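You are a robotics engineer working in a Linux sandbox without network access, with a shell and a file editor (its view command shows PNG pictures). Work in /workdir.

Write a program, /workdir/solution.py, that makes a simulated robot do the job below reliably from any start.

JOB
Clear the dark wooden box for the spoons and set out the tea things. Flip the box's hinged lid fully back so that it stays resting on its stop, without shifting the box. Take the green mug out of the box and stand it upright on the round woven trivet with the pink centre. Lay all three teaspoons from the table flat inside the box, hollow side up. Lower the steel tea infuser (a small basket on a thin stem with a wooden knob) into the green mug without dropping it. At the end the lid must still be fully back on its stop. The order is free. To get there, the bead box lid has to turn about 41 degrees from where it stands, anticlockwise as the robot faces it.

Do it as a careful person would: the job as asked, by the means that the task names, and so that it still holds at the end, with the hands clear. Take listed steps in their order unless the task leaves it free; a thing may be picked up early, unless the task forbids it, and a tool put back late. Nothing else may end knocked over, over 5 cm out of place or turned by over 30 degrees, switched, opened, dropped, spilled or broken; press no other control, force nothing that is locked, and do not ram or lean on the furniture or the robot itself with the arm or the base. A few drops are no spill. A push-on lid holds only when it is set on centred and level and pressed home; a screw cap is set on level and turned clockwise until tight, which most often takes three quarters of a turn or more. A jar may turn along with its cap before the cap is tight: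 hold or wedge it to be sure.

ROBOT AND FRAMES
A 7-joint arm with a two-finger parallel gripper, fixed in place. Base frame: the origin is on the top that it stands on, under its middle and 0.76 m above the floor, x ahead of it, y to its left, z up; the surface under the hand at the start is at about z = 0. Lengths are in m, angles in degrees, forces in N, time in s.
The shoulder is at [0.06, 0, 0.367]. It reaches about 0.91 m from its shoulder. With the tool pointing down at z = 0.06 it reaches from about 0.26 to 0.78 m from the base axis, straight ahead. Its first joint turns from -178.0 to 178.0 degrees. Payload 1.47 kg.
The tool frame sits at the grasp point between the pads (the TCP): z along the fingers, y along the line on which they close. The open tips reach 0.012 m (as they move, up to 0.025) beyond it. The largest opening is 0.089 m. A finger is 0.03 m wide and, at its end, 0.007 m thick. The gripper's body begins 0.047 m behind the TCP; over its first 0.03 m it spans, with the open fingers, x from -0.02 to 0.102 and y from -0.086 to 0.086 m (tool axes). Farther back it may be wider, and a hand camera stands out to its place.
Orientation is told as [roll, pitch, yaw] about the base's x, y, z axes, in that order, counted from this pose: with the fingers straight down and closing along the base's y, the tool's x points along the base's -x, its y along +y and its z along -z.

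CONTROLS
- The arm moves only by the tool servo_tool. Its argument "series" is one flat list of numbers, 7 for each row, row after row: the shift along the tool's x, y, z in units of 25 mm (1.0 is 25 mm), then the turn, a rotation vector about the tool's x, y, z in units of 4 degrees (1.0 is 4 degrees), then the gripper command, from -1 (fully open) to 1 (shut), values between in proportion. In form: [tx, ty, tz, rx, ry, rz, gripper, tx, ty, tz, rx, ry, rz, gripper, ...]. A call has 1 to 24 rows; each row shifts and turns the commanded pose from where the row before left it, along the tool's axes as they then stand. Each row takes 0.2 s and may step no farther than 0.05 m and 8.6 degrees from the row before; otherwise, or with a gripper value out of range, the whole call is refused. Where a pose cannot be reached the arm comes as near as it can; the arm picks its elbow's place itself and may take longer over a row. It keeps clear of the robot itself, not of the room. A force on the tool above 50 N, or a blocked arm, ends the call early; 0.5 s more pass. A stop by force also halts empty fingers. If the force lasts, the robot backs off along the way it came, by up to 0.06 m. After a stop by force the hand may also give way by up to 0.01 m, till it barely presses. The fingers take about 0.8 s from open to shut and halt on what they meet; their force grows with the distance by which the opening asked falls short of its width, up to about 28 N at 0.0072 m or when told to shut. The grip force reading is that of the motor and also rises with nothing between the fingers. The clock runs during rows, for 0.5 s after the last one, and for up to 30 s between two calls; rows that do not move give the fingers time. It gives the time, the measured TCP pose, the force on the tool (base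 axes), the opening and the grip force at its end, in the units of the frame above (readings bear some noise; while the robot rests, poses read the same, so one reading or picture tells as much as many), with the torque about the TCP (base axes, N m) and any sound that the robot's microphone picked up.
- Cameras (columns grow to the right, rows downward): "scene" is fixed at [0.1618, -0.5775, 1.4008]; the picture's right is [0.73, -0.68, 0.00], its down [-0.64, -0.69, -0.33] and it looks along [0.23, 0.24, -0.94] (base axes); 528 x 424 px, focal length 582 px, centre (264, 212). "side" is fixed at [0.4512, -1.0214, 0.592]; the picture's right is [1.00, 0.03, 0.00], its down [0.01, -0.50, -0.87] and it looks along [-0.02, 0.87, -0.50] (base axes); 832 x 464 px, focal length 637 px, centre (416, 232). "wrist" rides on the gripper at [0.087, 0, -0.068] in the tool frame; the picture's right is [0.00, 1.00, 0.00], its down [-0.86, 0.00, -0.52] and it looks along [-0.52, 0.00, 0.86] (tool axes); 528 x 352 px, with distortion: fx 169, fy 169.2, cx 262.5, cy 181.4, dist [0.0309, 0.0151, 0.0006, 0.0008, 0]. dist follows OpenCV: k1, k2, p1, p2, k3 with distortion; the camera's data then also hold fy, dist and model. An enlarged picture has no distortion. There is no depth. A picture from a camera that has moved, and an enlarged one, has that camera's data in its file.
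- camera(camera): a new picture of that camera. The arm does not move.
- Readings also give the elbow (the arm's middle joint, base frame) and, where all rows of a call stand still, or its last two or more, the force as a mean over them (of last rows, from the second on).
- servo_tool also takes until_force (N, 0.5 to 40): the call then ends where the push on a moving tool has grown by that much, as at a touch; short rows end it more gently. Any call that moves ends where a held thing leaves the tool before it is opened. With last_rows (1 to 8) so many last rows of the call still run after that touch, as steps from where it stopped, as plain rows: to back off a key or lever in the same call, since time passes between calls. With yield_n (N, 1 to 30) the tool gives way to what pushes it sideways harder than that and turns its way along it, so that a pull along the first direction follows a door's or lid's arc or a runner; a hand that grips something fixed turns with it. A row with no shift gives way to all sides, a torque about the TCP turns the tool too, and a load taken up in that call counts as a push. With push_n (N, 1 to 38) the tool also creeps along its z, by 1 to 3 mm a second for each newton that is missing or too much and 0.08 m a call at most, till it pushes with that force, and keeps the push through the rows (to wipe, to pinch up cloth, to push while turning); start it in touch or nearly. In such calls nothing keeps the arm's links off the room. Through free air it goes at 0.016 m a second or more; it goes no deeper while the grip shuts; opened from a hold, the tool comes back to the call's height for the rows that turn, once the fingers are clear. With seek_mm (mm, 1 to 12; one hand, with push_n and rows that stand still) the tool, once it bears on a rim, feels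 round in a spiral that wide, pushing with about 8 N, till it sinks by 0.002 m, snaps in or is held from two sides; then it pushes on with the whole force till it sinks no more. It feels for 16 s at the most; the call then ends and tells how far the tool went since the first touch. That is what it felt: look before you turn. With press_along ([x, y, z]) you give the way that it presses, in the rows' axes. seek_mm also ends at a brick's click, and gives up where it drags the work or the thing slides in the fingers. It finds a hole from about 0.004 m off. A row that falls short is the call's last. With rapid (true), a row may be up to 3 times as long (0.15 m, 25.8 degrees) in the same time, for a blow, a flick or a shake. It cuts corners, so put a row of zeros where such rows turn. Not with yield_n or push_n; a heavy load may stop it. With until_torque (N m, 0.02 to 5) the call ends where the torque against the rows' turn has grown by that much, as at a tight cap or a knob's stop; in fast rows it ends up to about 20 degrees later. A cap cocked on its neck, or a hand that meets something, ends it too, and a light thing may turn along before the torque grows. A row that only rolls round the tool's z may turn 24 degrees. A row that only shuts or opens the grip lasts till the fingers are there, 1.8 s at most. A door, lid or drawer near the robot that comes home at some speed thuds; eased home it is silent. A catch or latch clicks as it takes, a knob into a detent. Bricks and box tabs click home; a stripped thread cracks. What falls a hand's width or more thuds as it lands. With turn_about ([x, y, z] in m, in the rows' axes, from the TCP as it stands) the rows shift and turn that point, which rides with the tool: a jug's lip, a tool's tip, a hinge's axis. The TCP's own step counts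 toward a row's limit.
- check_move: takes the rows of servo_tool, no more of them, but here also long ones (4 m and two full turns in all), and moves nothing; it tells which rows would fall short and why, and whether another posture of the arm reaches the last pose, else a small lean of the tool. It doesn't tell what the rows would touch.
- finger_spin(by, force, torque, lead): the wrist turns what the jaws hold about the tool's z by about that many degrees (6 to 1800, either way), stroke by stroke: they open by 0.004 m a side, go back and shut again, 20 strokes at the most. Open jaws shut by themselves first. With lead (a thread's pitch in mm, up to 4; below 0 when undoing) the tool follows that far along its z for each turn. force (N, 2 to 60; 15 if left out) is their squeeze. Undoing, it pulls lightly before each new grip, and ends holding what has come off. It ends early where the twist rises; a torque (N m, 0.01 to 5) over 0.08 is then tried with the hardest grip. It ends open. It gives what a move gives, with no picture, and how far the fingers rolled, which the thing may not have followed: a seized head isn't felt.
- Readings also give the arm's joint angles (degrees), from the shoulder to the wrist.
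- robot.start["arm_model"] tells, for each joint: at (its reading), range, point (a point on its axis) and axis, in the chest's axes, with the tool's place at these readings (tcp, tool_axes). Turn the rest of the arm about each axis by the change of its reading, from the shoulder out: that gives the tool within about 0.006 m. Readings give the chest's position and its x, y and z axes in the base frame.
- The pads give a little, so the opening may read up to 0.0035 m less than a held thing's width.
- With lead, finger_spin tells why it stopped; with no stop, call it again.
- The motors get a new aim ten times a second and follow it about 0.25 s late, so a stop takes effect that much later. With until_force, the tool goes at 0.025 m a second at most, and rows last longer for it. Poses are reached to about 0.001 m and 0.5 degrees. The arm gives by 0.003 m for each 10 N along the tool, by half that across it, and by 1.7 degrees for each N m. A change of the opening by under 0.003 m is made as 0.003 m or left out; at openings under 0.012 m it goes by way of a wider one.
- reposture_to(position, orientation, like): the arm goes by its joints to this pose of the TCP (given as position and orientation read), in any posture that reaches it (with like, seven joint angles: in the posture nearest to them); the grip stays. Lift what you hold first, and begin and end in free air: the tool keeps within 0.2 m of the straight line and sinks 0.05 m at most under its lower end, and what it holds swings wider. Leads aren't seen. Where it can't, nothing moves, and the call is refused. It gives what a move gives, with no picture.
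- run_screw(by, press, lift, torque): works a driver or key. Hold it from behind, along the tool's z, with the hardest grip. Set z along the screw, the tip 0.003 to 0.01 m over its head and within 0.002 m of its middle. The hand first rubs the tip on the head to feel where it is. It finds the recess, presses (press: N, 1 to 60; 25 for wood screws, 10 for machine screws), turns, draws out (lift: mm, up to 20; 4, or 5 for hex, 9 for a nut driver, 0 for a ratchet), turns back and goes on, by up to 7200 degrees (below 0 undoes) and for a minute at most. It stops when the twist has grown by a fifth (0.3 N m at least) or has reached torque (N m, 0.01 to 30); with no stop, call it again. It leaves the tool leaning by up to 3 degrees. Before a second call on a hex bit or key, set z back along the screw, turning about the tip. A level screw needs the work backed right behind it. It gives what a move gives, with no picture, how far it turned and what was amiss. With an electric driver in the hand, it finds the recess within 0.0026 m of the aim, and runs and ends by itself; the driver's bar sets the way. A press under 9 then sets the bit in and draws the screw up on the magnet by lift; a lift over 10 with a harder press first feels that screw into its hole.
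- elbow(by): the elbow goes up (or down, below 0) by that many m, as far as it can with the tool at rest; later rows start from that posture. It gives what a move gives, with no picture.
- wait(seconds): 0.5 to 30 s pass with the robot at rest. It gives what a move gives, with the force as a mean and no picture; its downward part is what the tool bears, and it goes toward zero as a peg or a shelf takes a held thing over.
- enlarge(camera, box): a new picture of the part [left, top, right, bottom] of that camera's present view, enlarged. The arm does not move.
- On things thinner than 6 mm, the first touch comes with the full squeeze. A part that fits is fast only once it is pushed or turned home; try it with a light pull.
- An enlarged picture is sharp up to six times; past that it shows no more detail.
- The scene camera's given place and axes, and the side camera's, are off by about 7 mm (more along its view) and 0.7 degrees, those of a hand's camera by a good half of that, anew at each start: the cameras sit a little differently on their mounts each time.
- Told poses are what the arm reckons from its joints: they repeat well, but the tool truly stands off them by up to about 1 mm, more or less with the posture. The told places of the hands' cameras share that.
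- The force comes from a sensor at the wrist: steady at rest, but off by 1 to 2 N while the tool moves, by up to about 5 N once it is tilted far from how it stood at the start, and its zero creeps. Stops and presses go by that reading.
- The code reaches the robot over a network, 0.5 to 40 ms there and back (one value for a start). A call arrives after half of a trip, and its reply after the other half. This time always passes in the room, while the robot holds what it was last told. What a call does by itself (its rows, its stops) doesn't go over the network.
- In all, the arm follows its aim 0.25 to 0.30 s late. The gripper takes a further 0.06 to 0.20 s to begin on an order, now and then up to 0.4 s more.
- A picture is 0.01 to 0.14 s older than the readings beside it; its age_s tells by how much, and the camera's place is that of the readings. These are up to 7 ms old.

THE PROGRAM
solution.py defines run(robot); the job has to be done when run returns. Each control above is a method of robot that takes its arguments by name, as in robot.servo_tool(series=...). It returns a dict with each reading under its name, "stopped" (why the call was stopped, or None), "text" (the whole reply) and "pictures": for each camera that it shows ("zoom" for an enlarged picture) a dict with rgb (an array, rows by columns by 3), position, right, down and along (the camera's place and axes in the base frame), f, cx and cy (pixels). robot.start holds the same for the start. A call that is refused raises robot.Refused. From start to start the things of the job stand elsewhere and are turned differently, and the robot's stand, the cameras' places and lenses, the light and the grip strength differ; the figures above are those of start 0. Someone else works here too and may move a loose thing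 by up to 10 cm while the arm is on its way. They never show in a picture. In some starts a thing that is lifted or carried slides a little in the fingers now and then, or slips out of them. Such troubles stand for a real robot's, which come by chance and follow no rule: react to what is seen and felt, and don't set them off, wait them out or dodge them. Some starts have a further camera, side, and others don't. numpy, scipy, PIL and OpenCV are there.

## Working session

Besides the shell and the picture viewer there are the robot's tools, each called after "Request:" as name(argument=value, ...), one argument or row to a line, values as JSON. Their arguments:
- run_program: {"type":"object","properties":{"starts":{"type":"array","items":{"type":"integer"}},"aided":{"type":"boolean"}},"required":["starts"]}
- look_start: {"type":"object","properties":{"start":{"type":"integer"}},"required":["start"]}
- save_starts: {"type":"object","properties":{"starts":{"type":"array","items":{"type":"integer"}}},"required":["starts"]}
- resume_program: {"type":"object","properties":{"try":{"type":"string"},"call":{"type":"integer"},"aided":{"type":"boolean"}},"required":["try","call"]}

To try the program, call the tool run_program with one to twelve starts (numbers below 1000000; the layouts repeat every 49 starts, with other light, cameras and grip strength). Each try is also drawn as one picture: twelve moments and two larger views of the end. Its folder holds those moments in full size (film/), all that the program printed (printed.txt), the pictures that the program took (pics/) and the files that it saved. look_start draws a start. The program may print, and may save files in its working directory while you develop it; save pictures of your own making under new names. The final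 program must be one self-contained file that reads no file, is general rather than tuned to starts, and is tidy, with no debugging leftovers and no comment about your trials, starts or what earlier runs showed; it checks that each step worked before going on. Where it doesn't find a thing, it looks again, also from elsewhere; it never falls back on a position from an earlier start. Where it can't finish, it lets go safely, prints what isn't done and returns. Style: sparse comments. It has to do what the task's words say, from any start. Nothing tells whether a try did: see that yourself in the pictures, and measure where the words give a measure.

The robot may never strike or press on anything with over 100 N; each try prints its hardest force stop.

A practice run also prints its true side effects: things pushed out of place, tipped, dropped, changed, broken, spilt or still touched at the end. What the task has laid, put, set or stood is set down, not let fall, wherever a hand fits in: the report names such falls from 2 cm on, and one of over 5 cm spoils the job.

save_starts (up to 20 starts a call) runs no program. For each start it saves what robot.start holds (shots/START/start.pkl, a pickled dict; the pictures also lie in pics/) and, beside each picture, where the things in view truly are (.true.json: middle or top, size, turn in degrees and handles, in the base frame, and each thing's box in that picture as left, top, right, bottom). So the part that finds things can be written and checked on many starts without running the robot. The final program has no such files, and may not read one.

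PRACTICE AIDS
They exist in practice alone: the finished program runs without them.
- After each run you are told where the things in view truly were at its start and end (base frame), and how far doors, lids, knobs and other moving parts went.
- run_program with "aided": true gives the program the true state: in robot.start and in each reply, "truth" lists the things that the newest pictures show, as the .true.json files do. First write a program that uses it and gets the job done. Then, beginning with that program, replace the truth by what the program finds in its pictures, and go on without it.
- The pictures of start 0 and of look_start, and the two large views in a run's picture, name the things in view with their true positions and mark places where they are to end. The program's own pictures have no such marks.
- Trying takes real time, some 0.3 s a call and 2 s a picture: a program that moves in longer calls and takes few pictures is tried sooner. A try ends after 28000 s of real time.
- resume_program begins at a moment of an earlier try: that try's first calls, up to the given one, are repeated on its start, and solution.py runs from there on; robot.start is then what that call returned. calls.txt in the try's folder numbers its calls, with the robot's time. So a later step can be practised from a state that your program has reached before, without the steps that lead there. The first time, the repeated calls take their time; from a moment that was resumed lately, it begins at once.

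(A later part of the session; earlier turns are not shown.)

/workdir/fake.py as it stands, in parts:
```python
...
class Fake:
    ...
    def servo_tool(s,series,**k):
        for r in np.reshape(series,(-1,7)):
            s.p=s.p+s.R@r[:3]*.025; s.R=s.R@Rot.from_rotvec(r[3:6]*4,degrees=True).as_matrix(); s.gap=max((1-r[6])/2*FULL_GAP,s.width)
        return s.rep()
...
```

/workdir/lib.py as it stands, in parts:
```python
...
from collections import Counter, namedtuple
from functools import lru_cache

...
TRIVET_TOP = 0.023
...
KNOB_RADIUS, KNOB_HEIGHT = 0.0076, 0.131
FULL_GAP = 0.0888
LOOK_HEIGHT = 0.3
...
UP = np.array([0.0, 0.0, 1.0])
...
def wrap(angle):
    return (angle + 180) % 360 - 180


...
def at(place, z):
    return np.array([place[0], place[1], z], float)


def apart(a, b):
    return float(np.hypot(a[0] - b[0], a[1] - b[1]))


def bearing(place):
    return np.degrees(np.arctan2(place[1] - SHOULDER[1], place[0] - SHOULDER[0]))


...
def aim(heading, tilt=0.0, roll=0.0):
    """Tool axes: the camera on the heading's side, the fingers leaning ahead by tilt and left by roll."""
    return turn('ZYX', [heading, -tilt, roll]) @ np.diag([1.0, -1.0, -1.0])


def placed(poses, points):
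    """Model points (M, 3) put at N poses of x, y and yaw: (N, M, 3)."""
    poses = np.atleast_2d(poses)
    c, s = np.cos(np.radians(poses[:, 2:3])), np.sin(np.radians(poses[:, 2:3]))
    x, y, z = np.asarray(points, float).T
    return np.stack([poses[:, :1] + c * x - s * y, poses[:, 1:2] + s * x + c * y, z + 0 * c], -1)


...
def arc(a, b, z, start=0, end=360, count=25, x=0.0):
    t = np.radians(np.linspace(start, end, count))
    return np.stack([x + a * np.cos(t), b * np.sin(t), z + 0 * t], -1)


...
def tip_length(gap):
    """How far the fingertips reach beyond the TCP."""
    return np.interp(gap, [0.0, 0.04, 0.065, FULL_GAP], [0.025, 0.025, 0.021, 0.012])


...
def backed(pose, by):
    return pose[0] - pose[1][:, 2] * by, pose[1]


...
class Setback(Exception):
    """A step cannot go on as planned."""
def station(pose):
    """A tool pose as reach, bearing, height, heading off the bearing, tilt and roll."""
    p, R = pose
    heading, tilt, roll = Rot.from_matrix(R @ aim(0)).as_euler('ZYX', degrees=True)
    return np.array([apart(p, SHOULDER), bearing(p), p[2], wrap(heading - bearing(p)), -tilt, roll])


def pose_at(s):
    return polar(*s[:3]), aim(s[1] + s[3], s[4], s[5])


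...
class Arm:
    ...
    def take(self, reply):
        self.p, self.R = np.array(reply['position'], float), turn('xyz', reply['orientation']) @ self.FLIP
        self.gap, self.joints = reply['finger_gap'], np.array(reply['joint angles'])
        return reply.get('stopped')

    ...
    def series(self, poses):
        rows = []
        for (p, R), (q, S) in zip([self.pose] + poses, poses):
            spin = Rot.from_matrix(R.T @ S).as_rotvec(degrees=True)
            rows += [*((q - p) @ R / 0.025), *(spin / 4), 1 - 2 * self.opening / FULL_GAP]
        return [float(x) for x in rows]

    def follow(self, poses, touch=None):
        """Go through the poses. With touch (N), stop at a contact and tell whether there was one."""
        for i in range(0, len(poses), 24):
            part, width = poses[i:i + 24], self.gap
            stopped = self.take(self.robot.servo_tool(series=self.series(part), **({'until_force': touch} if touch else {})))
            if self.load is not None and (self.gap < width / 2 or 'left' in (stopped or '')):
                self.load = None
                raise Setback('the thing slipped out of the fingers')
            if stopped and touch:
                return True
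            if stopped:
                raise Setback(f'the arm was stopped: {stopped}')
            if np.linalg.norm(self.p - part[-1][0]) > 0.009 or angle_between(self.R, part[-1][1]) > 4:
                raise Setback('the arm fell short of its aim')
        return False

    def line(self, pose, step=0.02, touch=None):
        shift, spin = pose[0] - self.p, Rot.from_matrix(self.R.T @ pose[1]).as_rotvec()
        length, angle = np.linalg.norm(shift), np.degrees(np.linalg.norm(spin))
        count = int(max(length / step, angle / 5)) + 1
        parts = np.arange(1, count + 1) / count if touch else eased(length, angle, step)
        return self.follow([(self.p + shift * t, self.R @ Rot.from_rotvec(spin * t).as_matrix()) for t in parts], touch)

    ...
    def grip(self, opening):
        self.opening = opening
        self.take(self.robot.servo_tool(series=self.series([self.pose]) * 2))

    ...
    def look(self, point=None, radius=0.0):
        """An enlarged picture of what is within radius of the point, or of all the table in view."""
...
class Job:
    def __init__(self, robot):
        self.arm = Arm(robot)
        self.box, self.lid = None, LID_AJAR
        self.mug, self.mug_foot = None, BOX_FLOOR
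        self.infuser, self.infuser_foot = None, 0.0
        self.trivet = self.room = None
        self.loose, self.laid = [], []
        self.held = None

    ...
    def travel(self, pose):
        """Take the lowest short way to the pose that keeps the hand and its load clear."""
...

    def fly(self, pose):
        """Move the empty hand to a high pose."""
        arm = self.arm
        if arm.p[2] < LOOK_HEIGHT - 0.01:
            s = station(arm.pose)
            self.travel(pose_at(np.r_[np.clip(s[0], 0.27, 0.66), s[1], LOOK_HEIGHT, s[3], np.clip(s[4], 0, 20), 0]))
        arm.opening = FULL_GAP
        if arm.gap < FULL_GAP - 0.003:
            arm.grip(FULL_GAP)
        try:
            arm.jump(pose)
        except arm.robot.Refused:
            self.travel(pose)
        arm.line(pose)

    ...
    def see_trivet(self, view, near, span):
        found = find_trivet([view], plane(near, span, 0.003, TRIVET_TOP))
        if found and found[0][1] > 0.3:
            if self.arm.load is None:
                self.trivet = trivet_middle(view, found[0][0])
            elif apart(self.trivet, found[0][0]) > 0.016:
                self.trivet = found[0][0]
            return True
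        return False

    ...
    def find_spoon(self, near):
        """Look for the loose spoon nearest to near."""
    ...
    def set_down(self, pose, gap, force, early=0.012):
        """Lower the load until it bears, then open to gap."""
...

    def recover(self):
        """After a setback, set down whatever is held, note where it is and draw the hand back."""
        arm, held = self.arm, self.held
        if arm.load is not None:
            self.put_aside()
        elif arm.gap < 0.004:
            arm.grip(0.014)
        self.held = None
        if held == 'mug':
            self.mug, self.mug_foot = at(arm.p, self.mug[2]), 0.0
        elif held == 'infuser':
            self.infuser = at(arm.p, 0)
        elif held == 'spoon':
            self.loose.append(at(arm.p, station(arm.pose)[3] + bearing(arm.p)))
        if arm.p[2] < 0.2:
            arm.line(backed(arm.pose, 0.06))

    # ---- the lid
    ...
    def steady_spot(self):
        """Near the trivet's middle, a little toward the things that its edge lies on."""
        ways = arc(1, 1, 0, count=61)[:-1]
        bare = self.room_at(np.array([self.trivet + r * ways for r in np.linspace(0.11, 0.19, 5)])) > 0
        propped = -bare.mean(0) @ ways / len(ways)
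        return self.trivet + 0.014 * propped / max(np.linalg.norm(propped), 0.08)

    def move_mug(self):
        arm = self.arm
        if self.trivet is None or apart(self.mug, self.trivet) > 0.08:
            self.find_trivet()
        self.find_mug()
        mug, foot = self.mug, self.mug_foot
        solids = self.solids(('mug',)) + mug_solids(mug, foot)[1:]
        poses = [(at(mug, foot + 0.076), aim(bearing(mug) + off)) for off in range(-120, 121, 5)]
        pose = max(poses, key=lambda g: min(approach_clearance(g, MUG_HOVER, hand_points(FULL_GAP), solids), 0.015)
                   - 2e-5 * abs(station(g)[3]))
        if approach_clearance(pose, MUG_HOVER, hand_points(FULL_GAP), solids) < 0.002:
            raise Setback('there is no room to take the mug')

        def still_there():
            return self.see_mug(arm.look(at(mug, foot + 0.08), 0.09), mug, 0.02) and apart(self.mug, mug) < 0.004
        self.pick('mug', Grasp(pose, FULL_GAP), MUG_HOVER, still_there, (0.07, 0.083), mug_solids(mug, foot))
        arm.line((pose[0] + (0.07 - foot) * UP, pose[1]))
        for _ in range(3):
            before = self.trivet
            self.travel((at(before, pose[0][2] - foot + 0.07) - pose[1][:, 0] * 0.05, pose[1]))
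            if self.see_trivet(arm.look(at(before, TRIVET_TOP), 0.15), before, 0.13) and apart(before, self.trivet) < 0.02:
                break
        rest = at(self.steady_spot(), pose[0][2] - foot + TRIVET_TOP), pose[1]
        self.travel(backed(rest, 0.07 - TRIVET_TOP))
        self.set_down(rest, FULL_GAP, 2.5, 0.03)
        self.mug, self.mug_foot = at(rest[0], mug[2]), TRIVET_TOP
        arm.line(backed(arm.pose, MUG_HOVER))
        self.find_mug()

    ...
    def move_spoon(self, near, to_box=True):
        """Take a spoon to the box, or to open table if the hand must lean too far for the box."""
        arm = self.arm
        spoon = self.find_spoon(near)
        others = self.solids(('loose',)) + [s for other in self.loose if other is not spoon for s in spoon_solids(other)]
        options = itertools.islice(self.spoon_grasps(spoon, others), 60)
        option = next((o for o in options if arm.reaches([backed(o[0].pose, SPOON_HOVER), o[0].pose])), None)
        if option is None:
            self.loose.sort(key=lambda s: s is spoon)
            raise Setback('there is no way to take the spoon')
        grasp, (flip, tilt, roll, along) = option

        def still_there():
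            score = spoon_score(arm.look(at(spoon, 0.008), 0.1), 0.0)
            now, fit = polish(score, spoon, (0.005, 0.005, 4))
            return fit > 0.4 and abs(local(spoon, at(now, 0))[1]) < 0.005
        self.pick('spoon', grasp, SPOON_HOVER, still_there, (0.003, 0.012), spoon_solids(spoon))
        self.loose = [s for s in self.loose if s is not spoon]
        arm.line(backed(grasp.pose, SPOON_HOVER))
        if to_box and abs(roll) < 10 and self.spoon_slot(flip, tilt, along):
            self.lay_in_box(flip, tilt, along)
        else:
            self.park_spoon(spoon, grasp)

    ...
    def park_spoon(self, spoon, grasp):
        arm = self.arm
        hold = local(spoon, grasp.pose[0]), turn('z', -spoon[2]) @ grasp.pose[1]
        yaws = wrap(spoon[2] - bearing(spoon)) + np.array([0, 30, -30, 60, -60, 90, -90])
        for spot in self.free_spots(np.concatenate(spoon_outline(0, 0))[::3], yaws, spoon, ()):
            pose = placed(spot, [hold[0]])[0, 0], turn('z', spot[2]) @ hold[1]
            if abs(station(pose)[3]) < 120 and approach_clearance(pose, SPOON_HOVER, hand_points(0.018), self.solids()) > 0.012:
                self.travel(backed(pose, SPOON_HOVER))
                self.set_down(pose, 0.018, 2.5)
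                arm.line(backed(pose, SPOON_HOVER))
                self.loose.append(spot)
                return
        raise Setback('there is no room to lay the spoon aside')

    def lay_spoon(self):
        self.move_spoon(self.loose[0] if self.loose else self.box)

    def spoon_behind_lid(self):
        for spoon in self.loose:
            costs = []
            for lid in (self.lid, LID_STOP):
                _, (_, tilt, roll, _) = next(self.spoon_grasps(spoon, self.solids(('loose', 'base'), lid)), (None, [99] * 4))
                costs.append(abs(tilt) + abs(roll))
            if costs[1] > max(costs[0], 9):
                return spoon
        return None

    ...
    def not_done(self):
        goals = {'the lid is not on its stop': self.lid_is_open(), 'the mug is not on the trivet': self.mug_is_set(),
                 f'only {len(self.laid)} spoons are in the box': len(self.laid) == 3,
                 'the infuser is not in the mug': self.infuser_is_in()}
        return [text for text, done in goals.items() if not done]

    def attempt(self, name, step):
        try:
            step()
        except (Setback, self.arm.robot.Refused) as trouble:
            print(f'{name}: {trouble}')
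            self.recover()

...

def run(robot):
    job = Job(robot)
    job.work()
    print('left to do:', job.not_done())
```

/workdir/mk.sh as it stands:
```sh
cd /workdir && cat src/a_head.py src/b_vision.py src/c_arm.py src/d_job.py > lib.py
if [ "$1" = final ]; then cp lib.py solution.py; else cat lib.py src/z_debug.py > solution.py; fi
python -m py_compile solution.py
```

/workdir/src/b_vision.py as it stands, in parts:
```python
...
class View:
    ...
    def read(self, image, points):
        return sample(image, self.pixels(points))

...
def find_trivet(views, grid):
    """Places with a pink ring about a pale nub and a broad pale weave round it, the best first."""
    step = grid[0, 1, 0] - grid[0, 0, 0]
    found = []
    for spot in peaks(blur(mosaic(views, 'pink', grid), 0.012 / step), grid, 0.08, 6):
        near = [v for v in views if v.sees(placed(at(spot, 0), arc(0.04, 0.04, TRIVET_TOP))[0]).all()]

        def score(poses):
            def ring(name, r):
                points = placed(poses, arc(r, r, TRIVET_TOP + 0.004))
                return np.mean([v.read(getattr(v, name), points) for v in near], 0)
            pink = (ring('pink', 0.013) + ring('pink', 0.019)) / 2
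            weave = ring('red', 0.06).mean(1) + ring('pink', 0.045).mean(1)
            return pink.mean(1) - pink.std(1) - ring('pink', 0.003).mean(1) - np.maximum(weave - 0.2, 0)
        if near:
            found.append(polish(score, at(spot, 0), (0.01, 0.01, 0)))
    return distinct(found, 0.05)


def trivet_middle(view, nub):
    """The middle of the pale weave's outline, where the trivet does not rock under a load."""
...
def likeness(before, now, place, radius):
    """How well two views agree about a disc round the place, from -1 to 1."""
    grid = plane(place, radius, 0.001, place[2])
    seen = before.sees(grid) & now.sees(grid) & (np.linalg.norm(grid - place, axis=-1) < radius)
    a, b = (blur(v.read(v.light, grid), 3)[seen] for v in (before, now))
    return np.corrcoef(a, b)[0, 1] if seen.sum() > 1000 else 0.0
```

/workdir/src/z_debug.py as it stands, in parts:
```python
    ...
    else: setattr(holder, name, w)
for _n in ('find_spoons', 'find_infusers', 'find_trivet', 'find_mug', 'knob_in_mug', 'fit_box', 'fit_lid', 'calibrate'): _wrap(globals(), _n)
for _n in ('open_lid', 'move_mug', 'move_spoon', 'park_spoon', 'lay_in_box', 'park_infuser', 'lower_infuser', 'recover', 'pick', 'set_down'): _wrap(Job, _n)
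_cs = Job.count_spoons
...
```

```bash
cd /workdir && python - <<'E'
def rep(a,b,n=1):
    global s
    assert s.count(a)>=1,a
    assert n==0 or s.count(a)==n,(a,s.count(a))
    s=s.replace(a,b)
p='src/a_head.py'; s=open(p).read()
rep("from functools","from contextlib import suppress\nfrom functools")
rep("FULL_GAP = 0.0888","FULL_GAP, EMPTY_GAP = 0.0888, 0.0018")
open(p,'w').write(s)
p='src/b_vision.py'; s=open(p).read()
rep("arc(0.04, 0.04, TRIVET_TOP))[0]).all()","arc(0.03, 0.03, TRIVET_TOP))[0]).all()")
open(p,'w').write(s)
p='src/c_arm.py'; s=open(p).read()
a=s.index("            part, width = poses"); b=s.index("            if stopped:\n")
s=s[:a]+'''            part = poses[i:i + 24]
            stopped = self.take(self.robot.servo_tool(series=self.series(part), **({'until_force': touch} if touch else {})))
            touched = bool(touch and stopped and 'force' in stopped)
            if self.load is not None and stopped and not touched:
                self.take(self.robot.wait(seconds=1))
            if self.load is not None and self.gap < EMPTY_GAP:
                self.load = None
                raise Setback('the thing slipped out of the fingers')
            if touched:
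                return True
'''+s[b:]
open(p,'w').write(s)
p='src/d_job.py'; s=open(p).read()
rep("self.trivet = self.room = None","self.trivet = self.trivet_view = self.room = None")
rep('''        if found and found[0][1] > 0.3:
            if self.arm.load is None:
                self.trivet = trivet_middle(view, found[0][0])
            elif apart(self.trivet, found[0][0]) > 0.016:
                self.trivet = found[0][0]
            return True
''','''        if found and found[0][1] > 0.3:
            self.trivet, self.trivet_view = trivet_middle(view, found[0][0]), view
            return True
''')
rep("if self.trivet is None or apart(self.mug, self.trivet) > 0.08:","if self.trivet_view is None or apart(self.mug, self.trivet) > 0.08:")
a=s.index("        for _ in range(3):\n            before = self.trivet"); b=s.index("        self.set_down(rest, FULL_GAP")
s=s[:a]+'''
        def over_trivet(height):
            return at(self.steady_spot(), pose[0][2] - foot + height), pose[1]
        self.travel(over_trivet(0.07))
        top = at(self.trivet, TRIVET_TOP)
        if likeness(self.trivet_view, arm.look(top, 0.15), top, 0.085) < 0.58:
            arm.line(over_trivet(0.15))
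            arm.line((arm.p - 0.06 * arm.R[:, 0], arm.R))
            if not self.see_trivet(arm.look(top, 0.2), top, 0.15):
                raise Setback('the trivet is no longer where it was')
            self.travel(over_trivet(0.07))
        rest = over_trivet(TRIVET_TOP)
'''+s[b:]
rep("still_there, (0.003, 0.012)","still_there, (EMPTY_GAP, 0.012)")
rep("if to_box and abs(roll) < 10 and","if to_box and roll == 0 and")
rep('''                self.loose.append(spot)
                return
''','''                self.loose.append(spot)
                return self.level_spoon(self.find_spoon(spot))
''')
rep('''    def lay_spoon(self):''','''    def level_spoon(self, spoon):
        """A leaning hand leaves a spoon rolled, so touch both sides of its bowl's rim with the fingertips."""
        arm = self.arm
        heading = min((spoon[2], spoon[2] + 180), key=lambda h: abs(wrap(h - bearing(spoon))))
        pose = placed(spoon, [[0.047, 0, 0.005 + tip_length(0.021)]])[0, 0], aim(heading)
        arm.grip(0.021)
        self.travel(backed(pose, 0.03))
        arm.line(backed(pose, 0.014))
        arm.line(pose, 0.001, touch=1.5)
        arm.line(backed(pose, 0.03), 0.01)

    def lay_spoon(self):''')
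rep("costs.append(abs(tilt) + abs(roll))","costs.append(abs(tilt) / 2 + abs(roll))")
rep("if costs[1] > max(costs[0], 9):","if costs[1] > max(costs[0], 5):")
a=s.index("    def recover"); b=s.index("        if held == 'mug':")
s=s[:a]+'''    def put_down_here(self):
        arm = self.arm
        lowest = (arm.p + arm.load @ arm.R.T)[:, 2].min()
        arm.line((arm.p - (lowest + 0.01) * UP, arm.R), 0.003, touch=2.5)

    def recover(self):
        """After a setback, set down whatever is held, note where it is and draw the hand back."""
        arm, held = self.arm, self.held
        for way in (self.put_aside, self.put_down_here):
            if arm.load is not None:
                with suppress(Setback, arm.robot.Refused):
                    way()
        self.held = arm.load = None
        if arm.opening == 0:
            arm.grip(min(arm.gap + 0.014, FULL_GAP))
'''+s[b:]
rep('''        if arm.p[2] < 0.2:
            arm.line(backed(arm.pose, 0.06))
''','''        if arm.p[2] < 0.22:
            with suppress(Setback):
                arm.line(backed(arm.pose, 0.06))
''')
a=s.index("def run(robot)")
s=s[:a]+'''def run(robot):
    job = Job(robot)
    job.attempt('the job', job.work)
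    if job.arm.p[2] < LOOK_HEIGHT - 0.01:
        job.attempt('clear the hand', job.rise)
    print('Not done: ' + '; '.join(job.not_done()) if job.not_done() else 'All done.')
'''
rep('''    def fly(self, pose):
        """Move the empty hand to a high pose."""
        arm = self.arm
        if arm.p[2] < LOOK_HEIGHT - 0.01:
            s = station(arm.pose)
            self.travel(pose_at(np.r_[np.clip(s[0], 0.27, 0.66), s[1], LOOK_HEIGHT, s[3], np.clip(s[4], 0, 20), 0]))
''','''    def rise(self):
        s = station(self.arm.pose)
        self.travel(pose_at([np.clip(s[0], 0.27, 0.66), s[1], LOOK_HEIGHT, s[3], np.clip(s[4], 0, 20), 0]))

    def fly(self, pose):
        """Move the empty hand to a high pose."""
        arm = self.arm
        if arm.p[2] < LOOK_HEIGHT - 0.01:
            self.rise()
''')
open(p,'w').write(s)
p='src/z_debug.py'; s=open(p).read()
rep("'park_spoon', ","'park_spoon', 'level_spoon', ")
rep("'knob_in_mug', ","'knob_in_mug', 'likeness', ")
open(p,'w').write(s)
E
sh mk.sh; python -m pyflakes lib.py
```

```text
python3.13: No module named pyflakes
```

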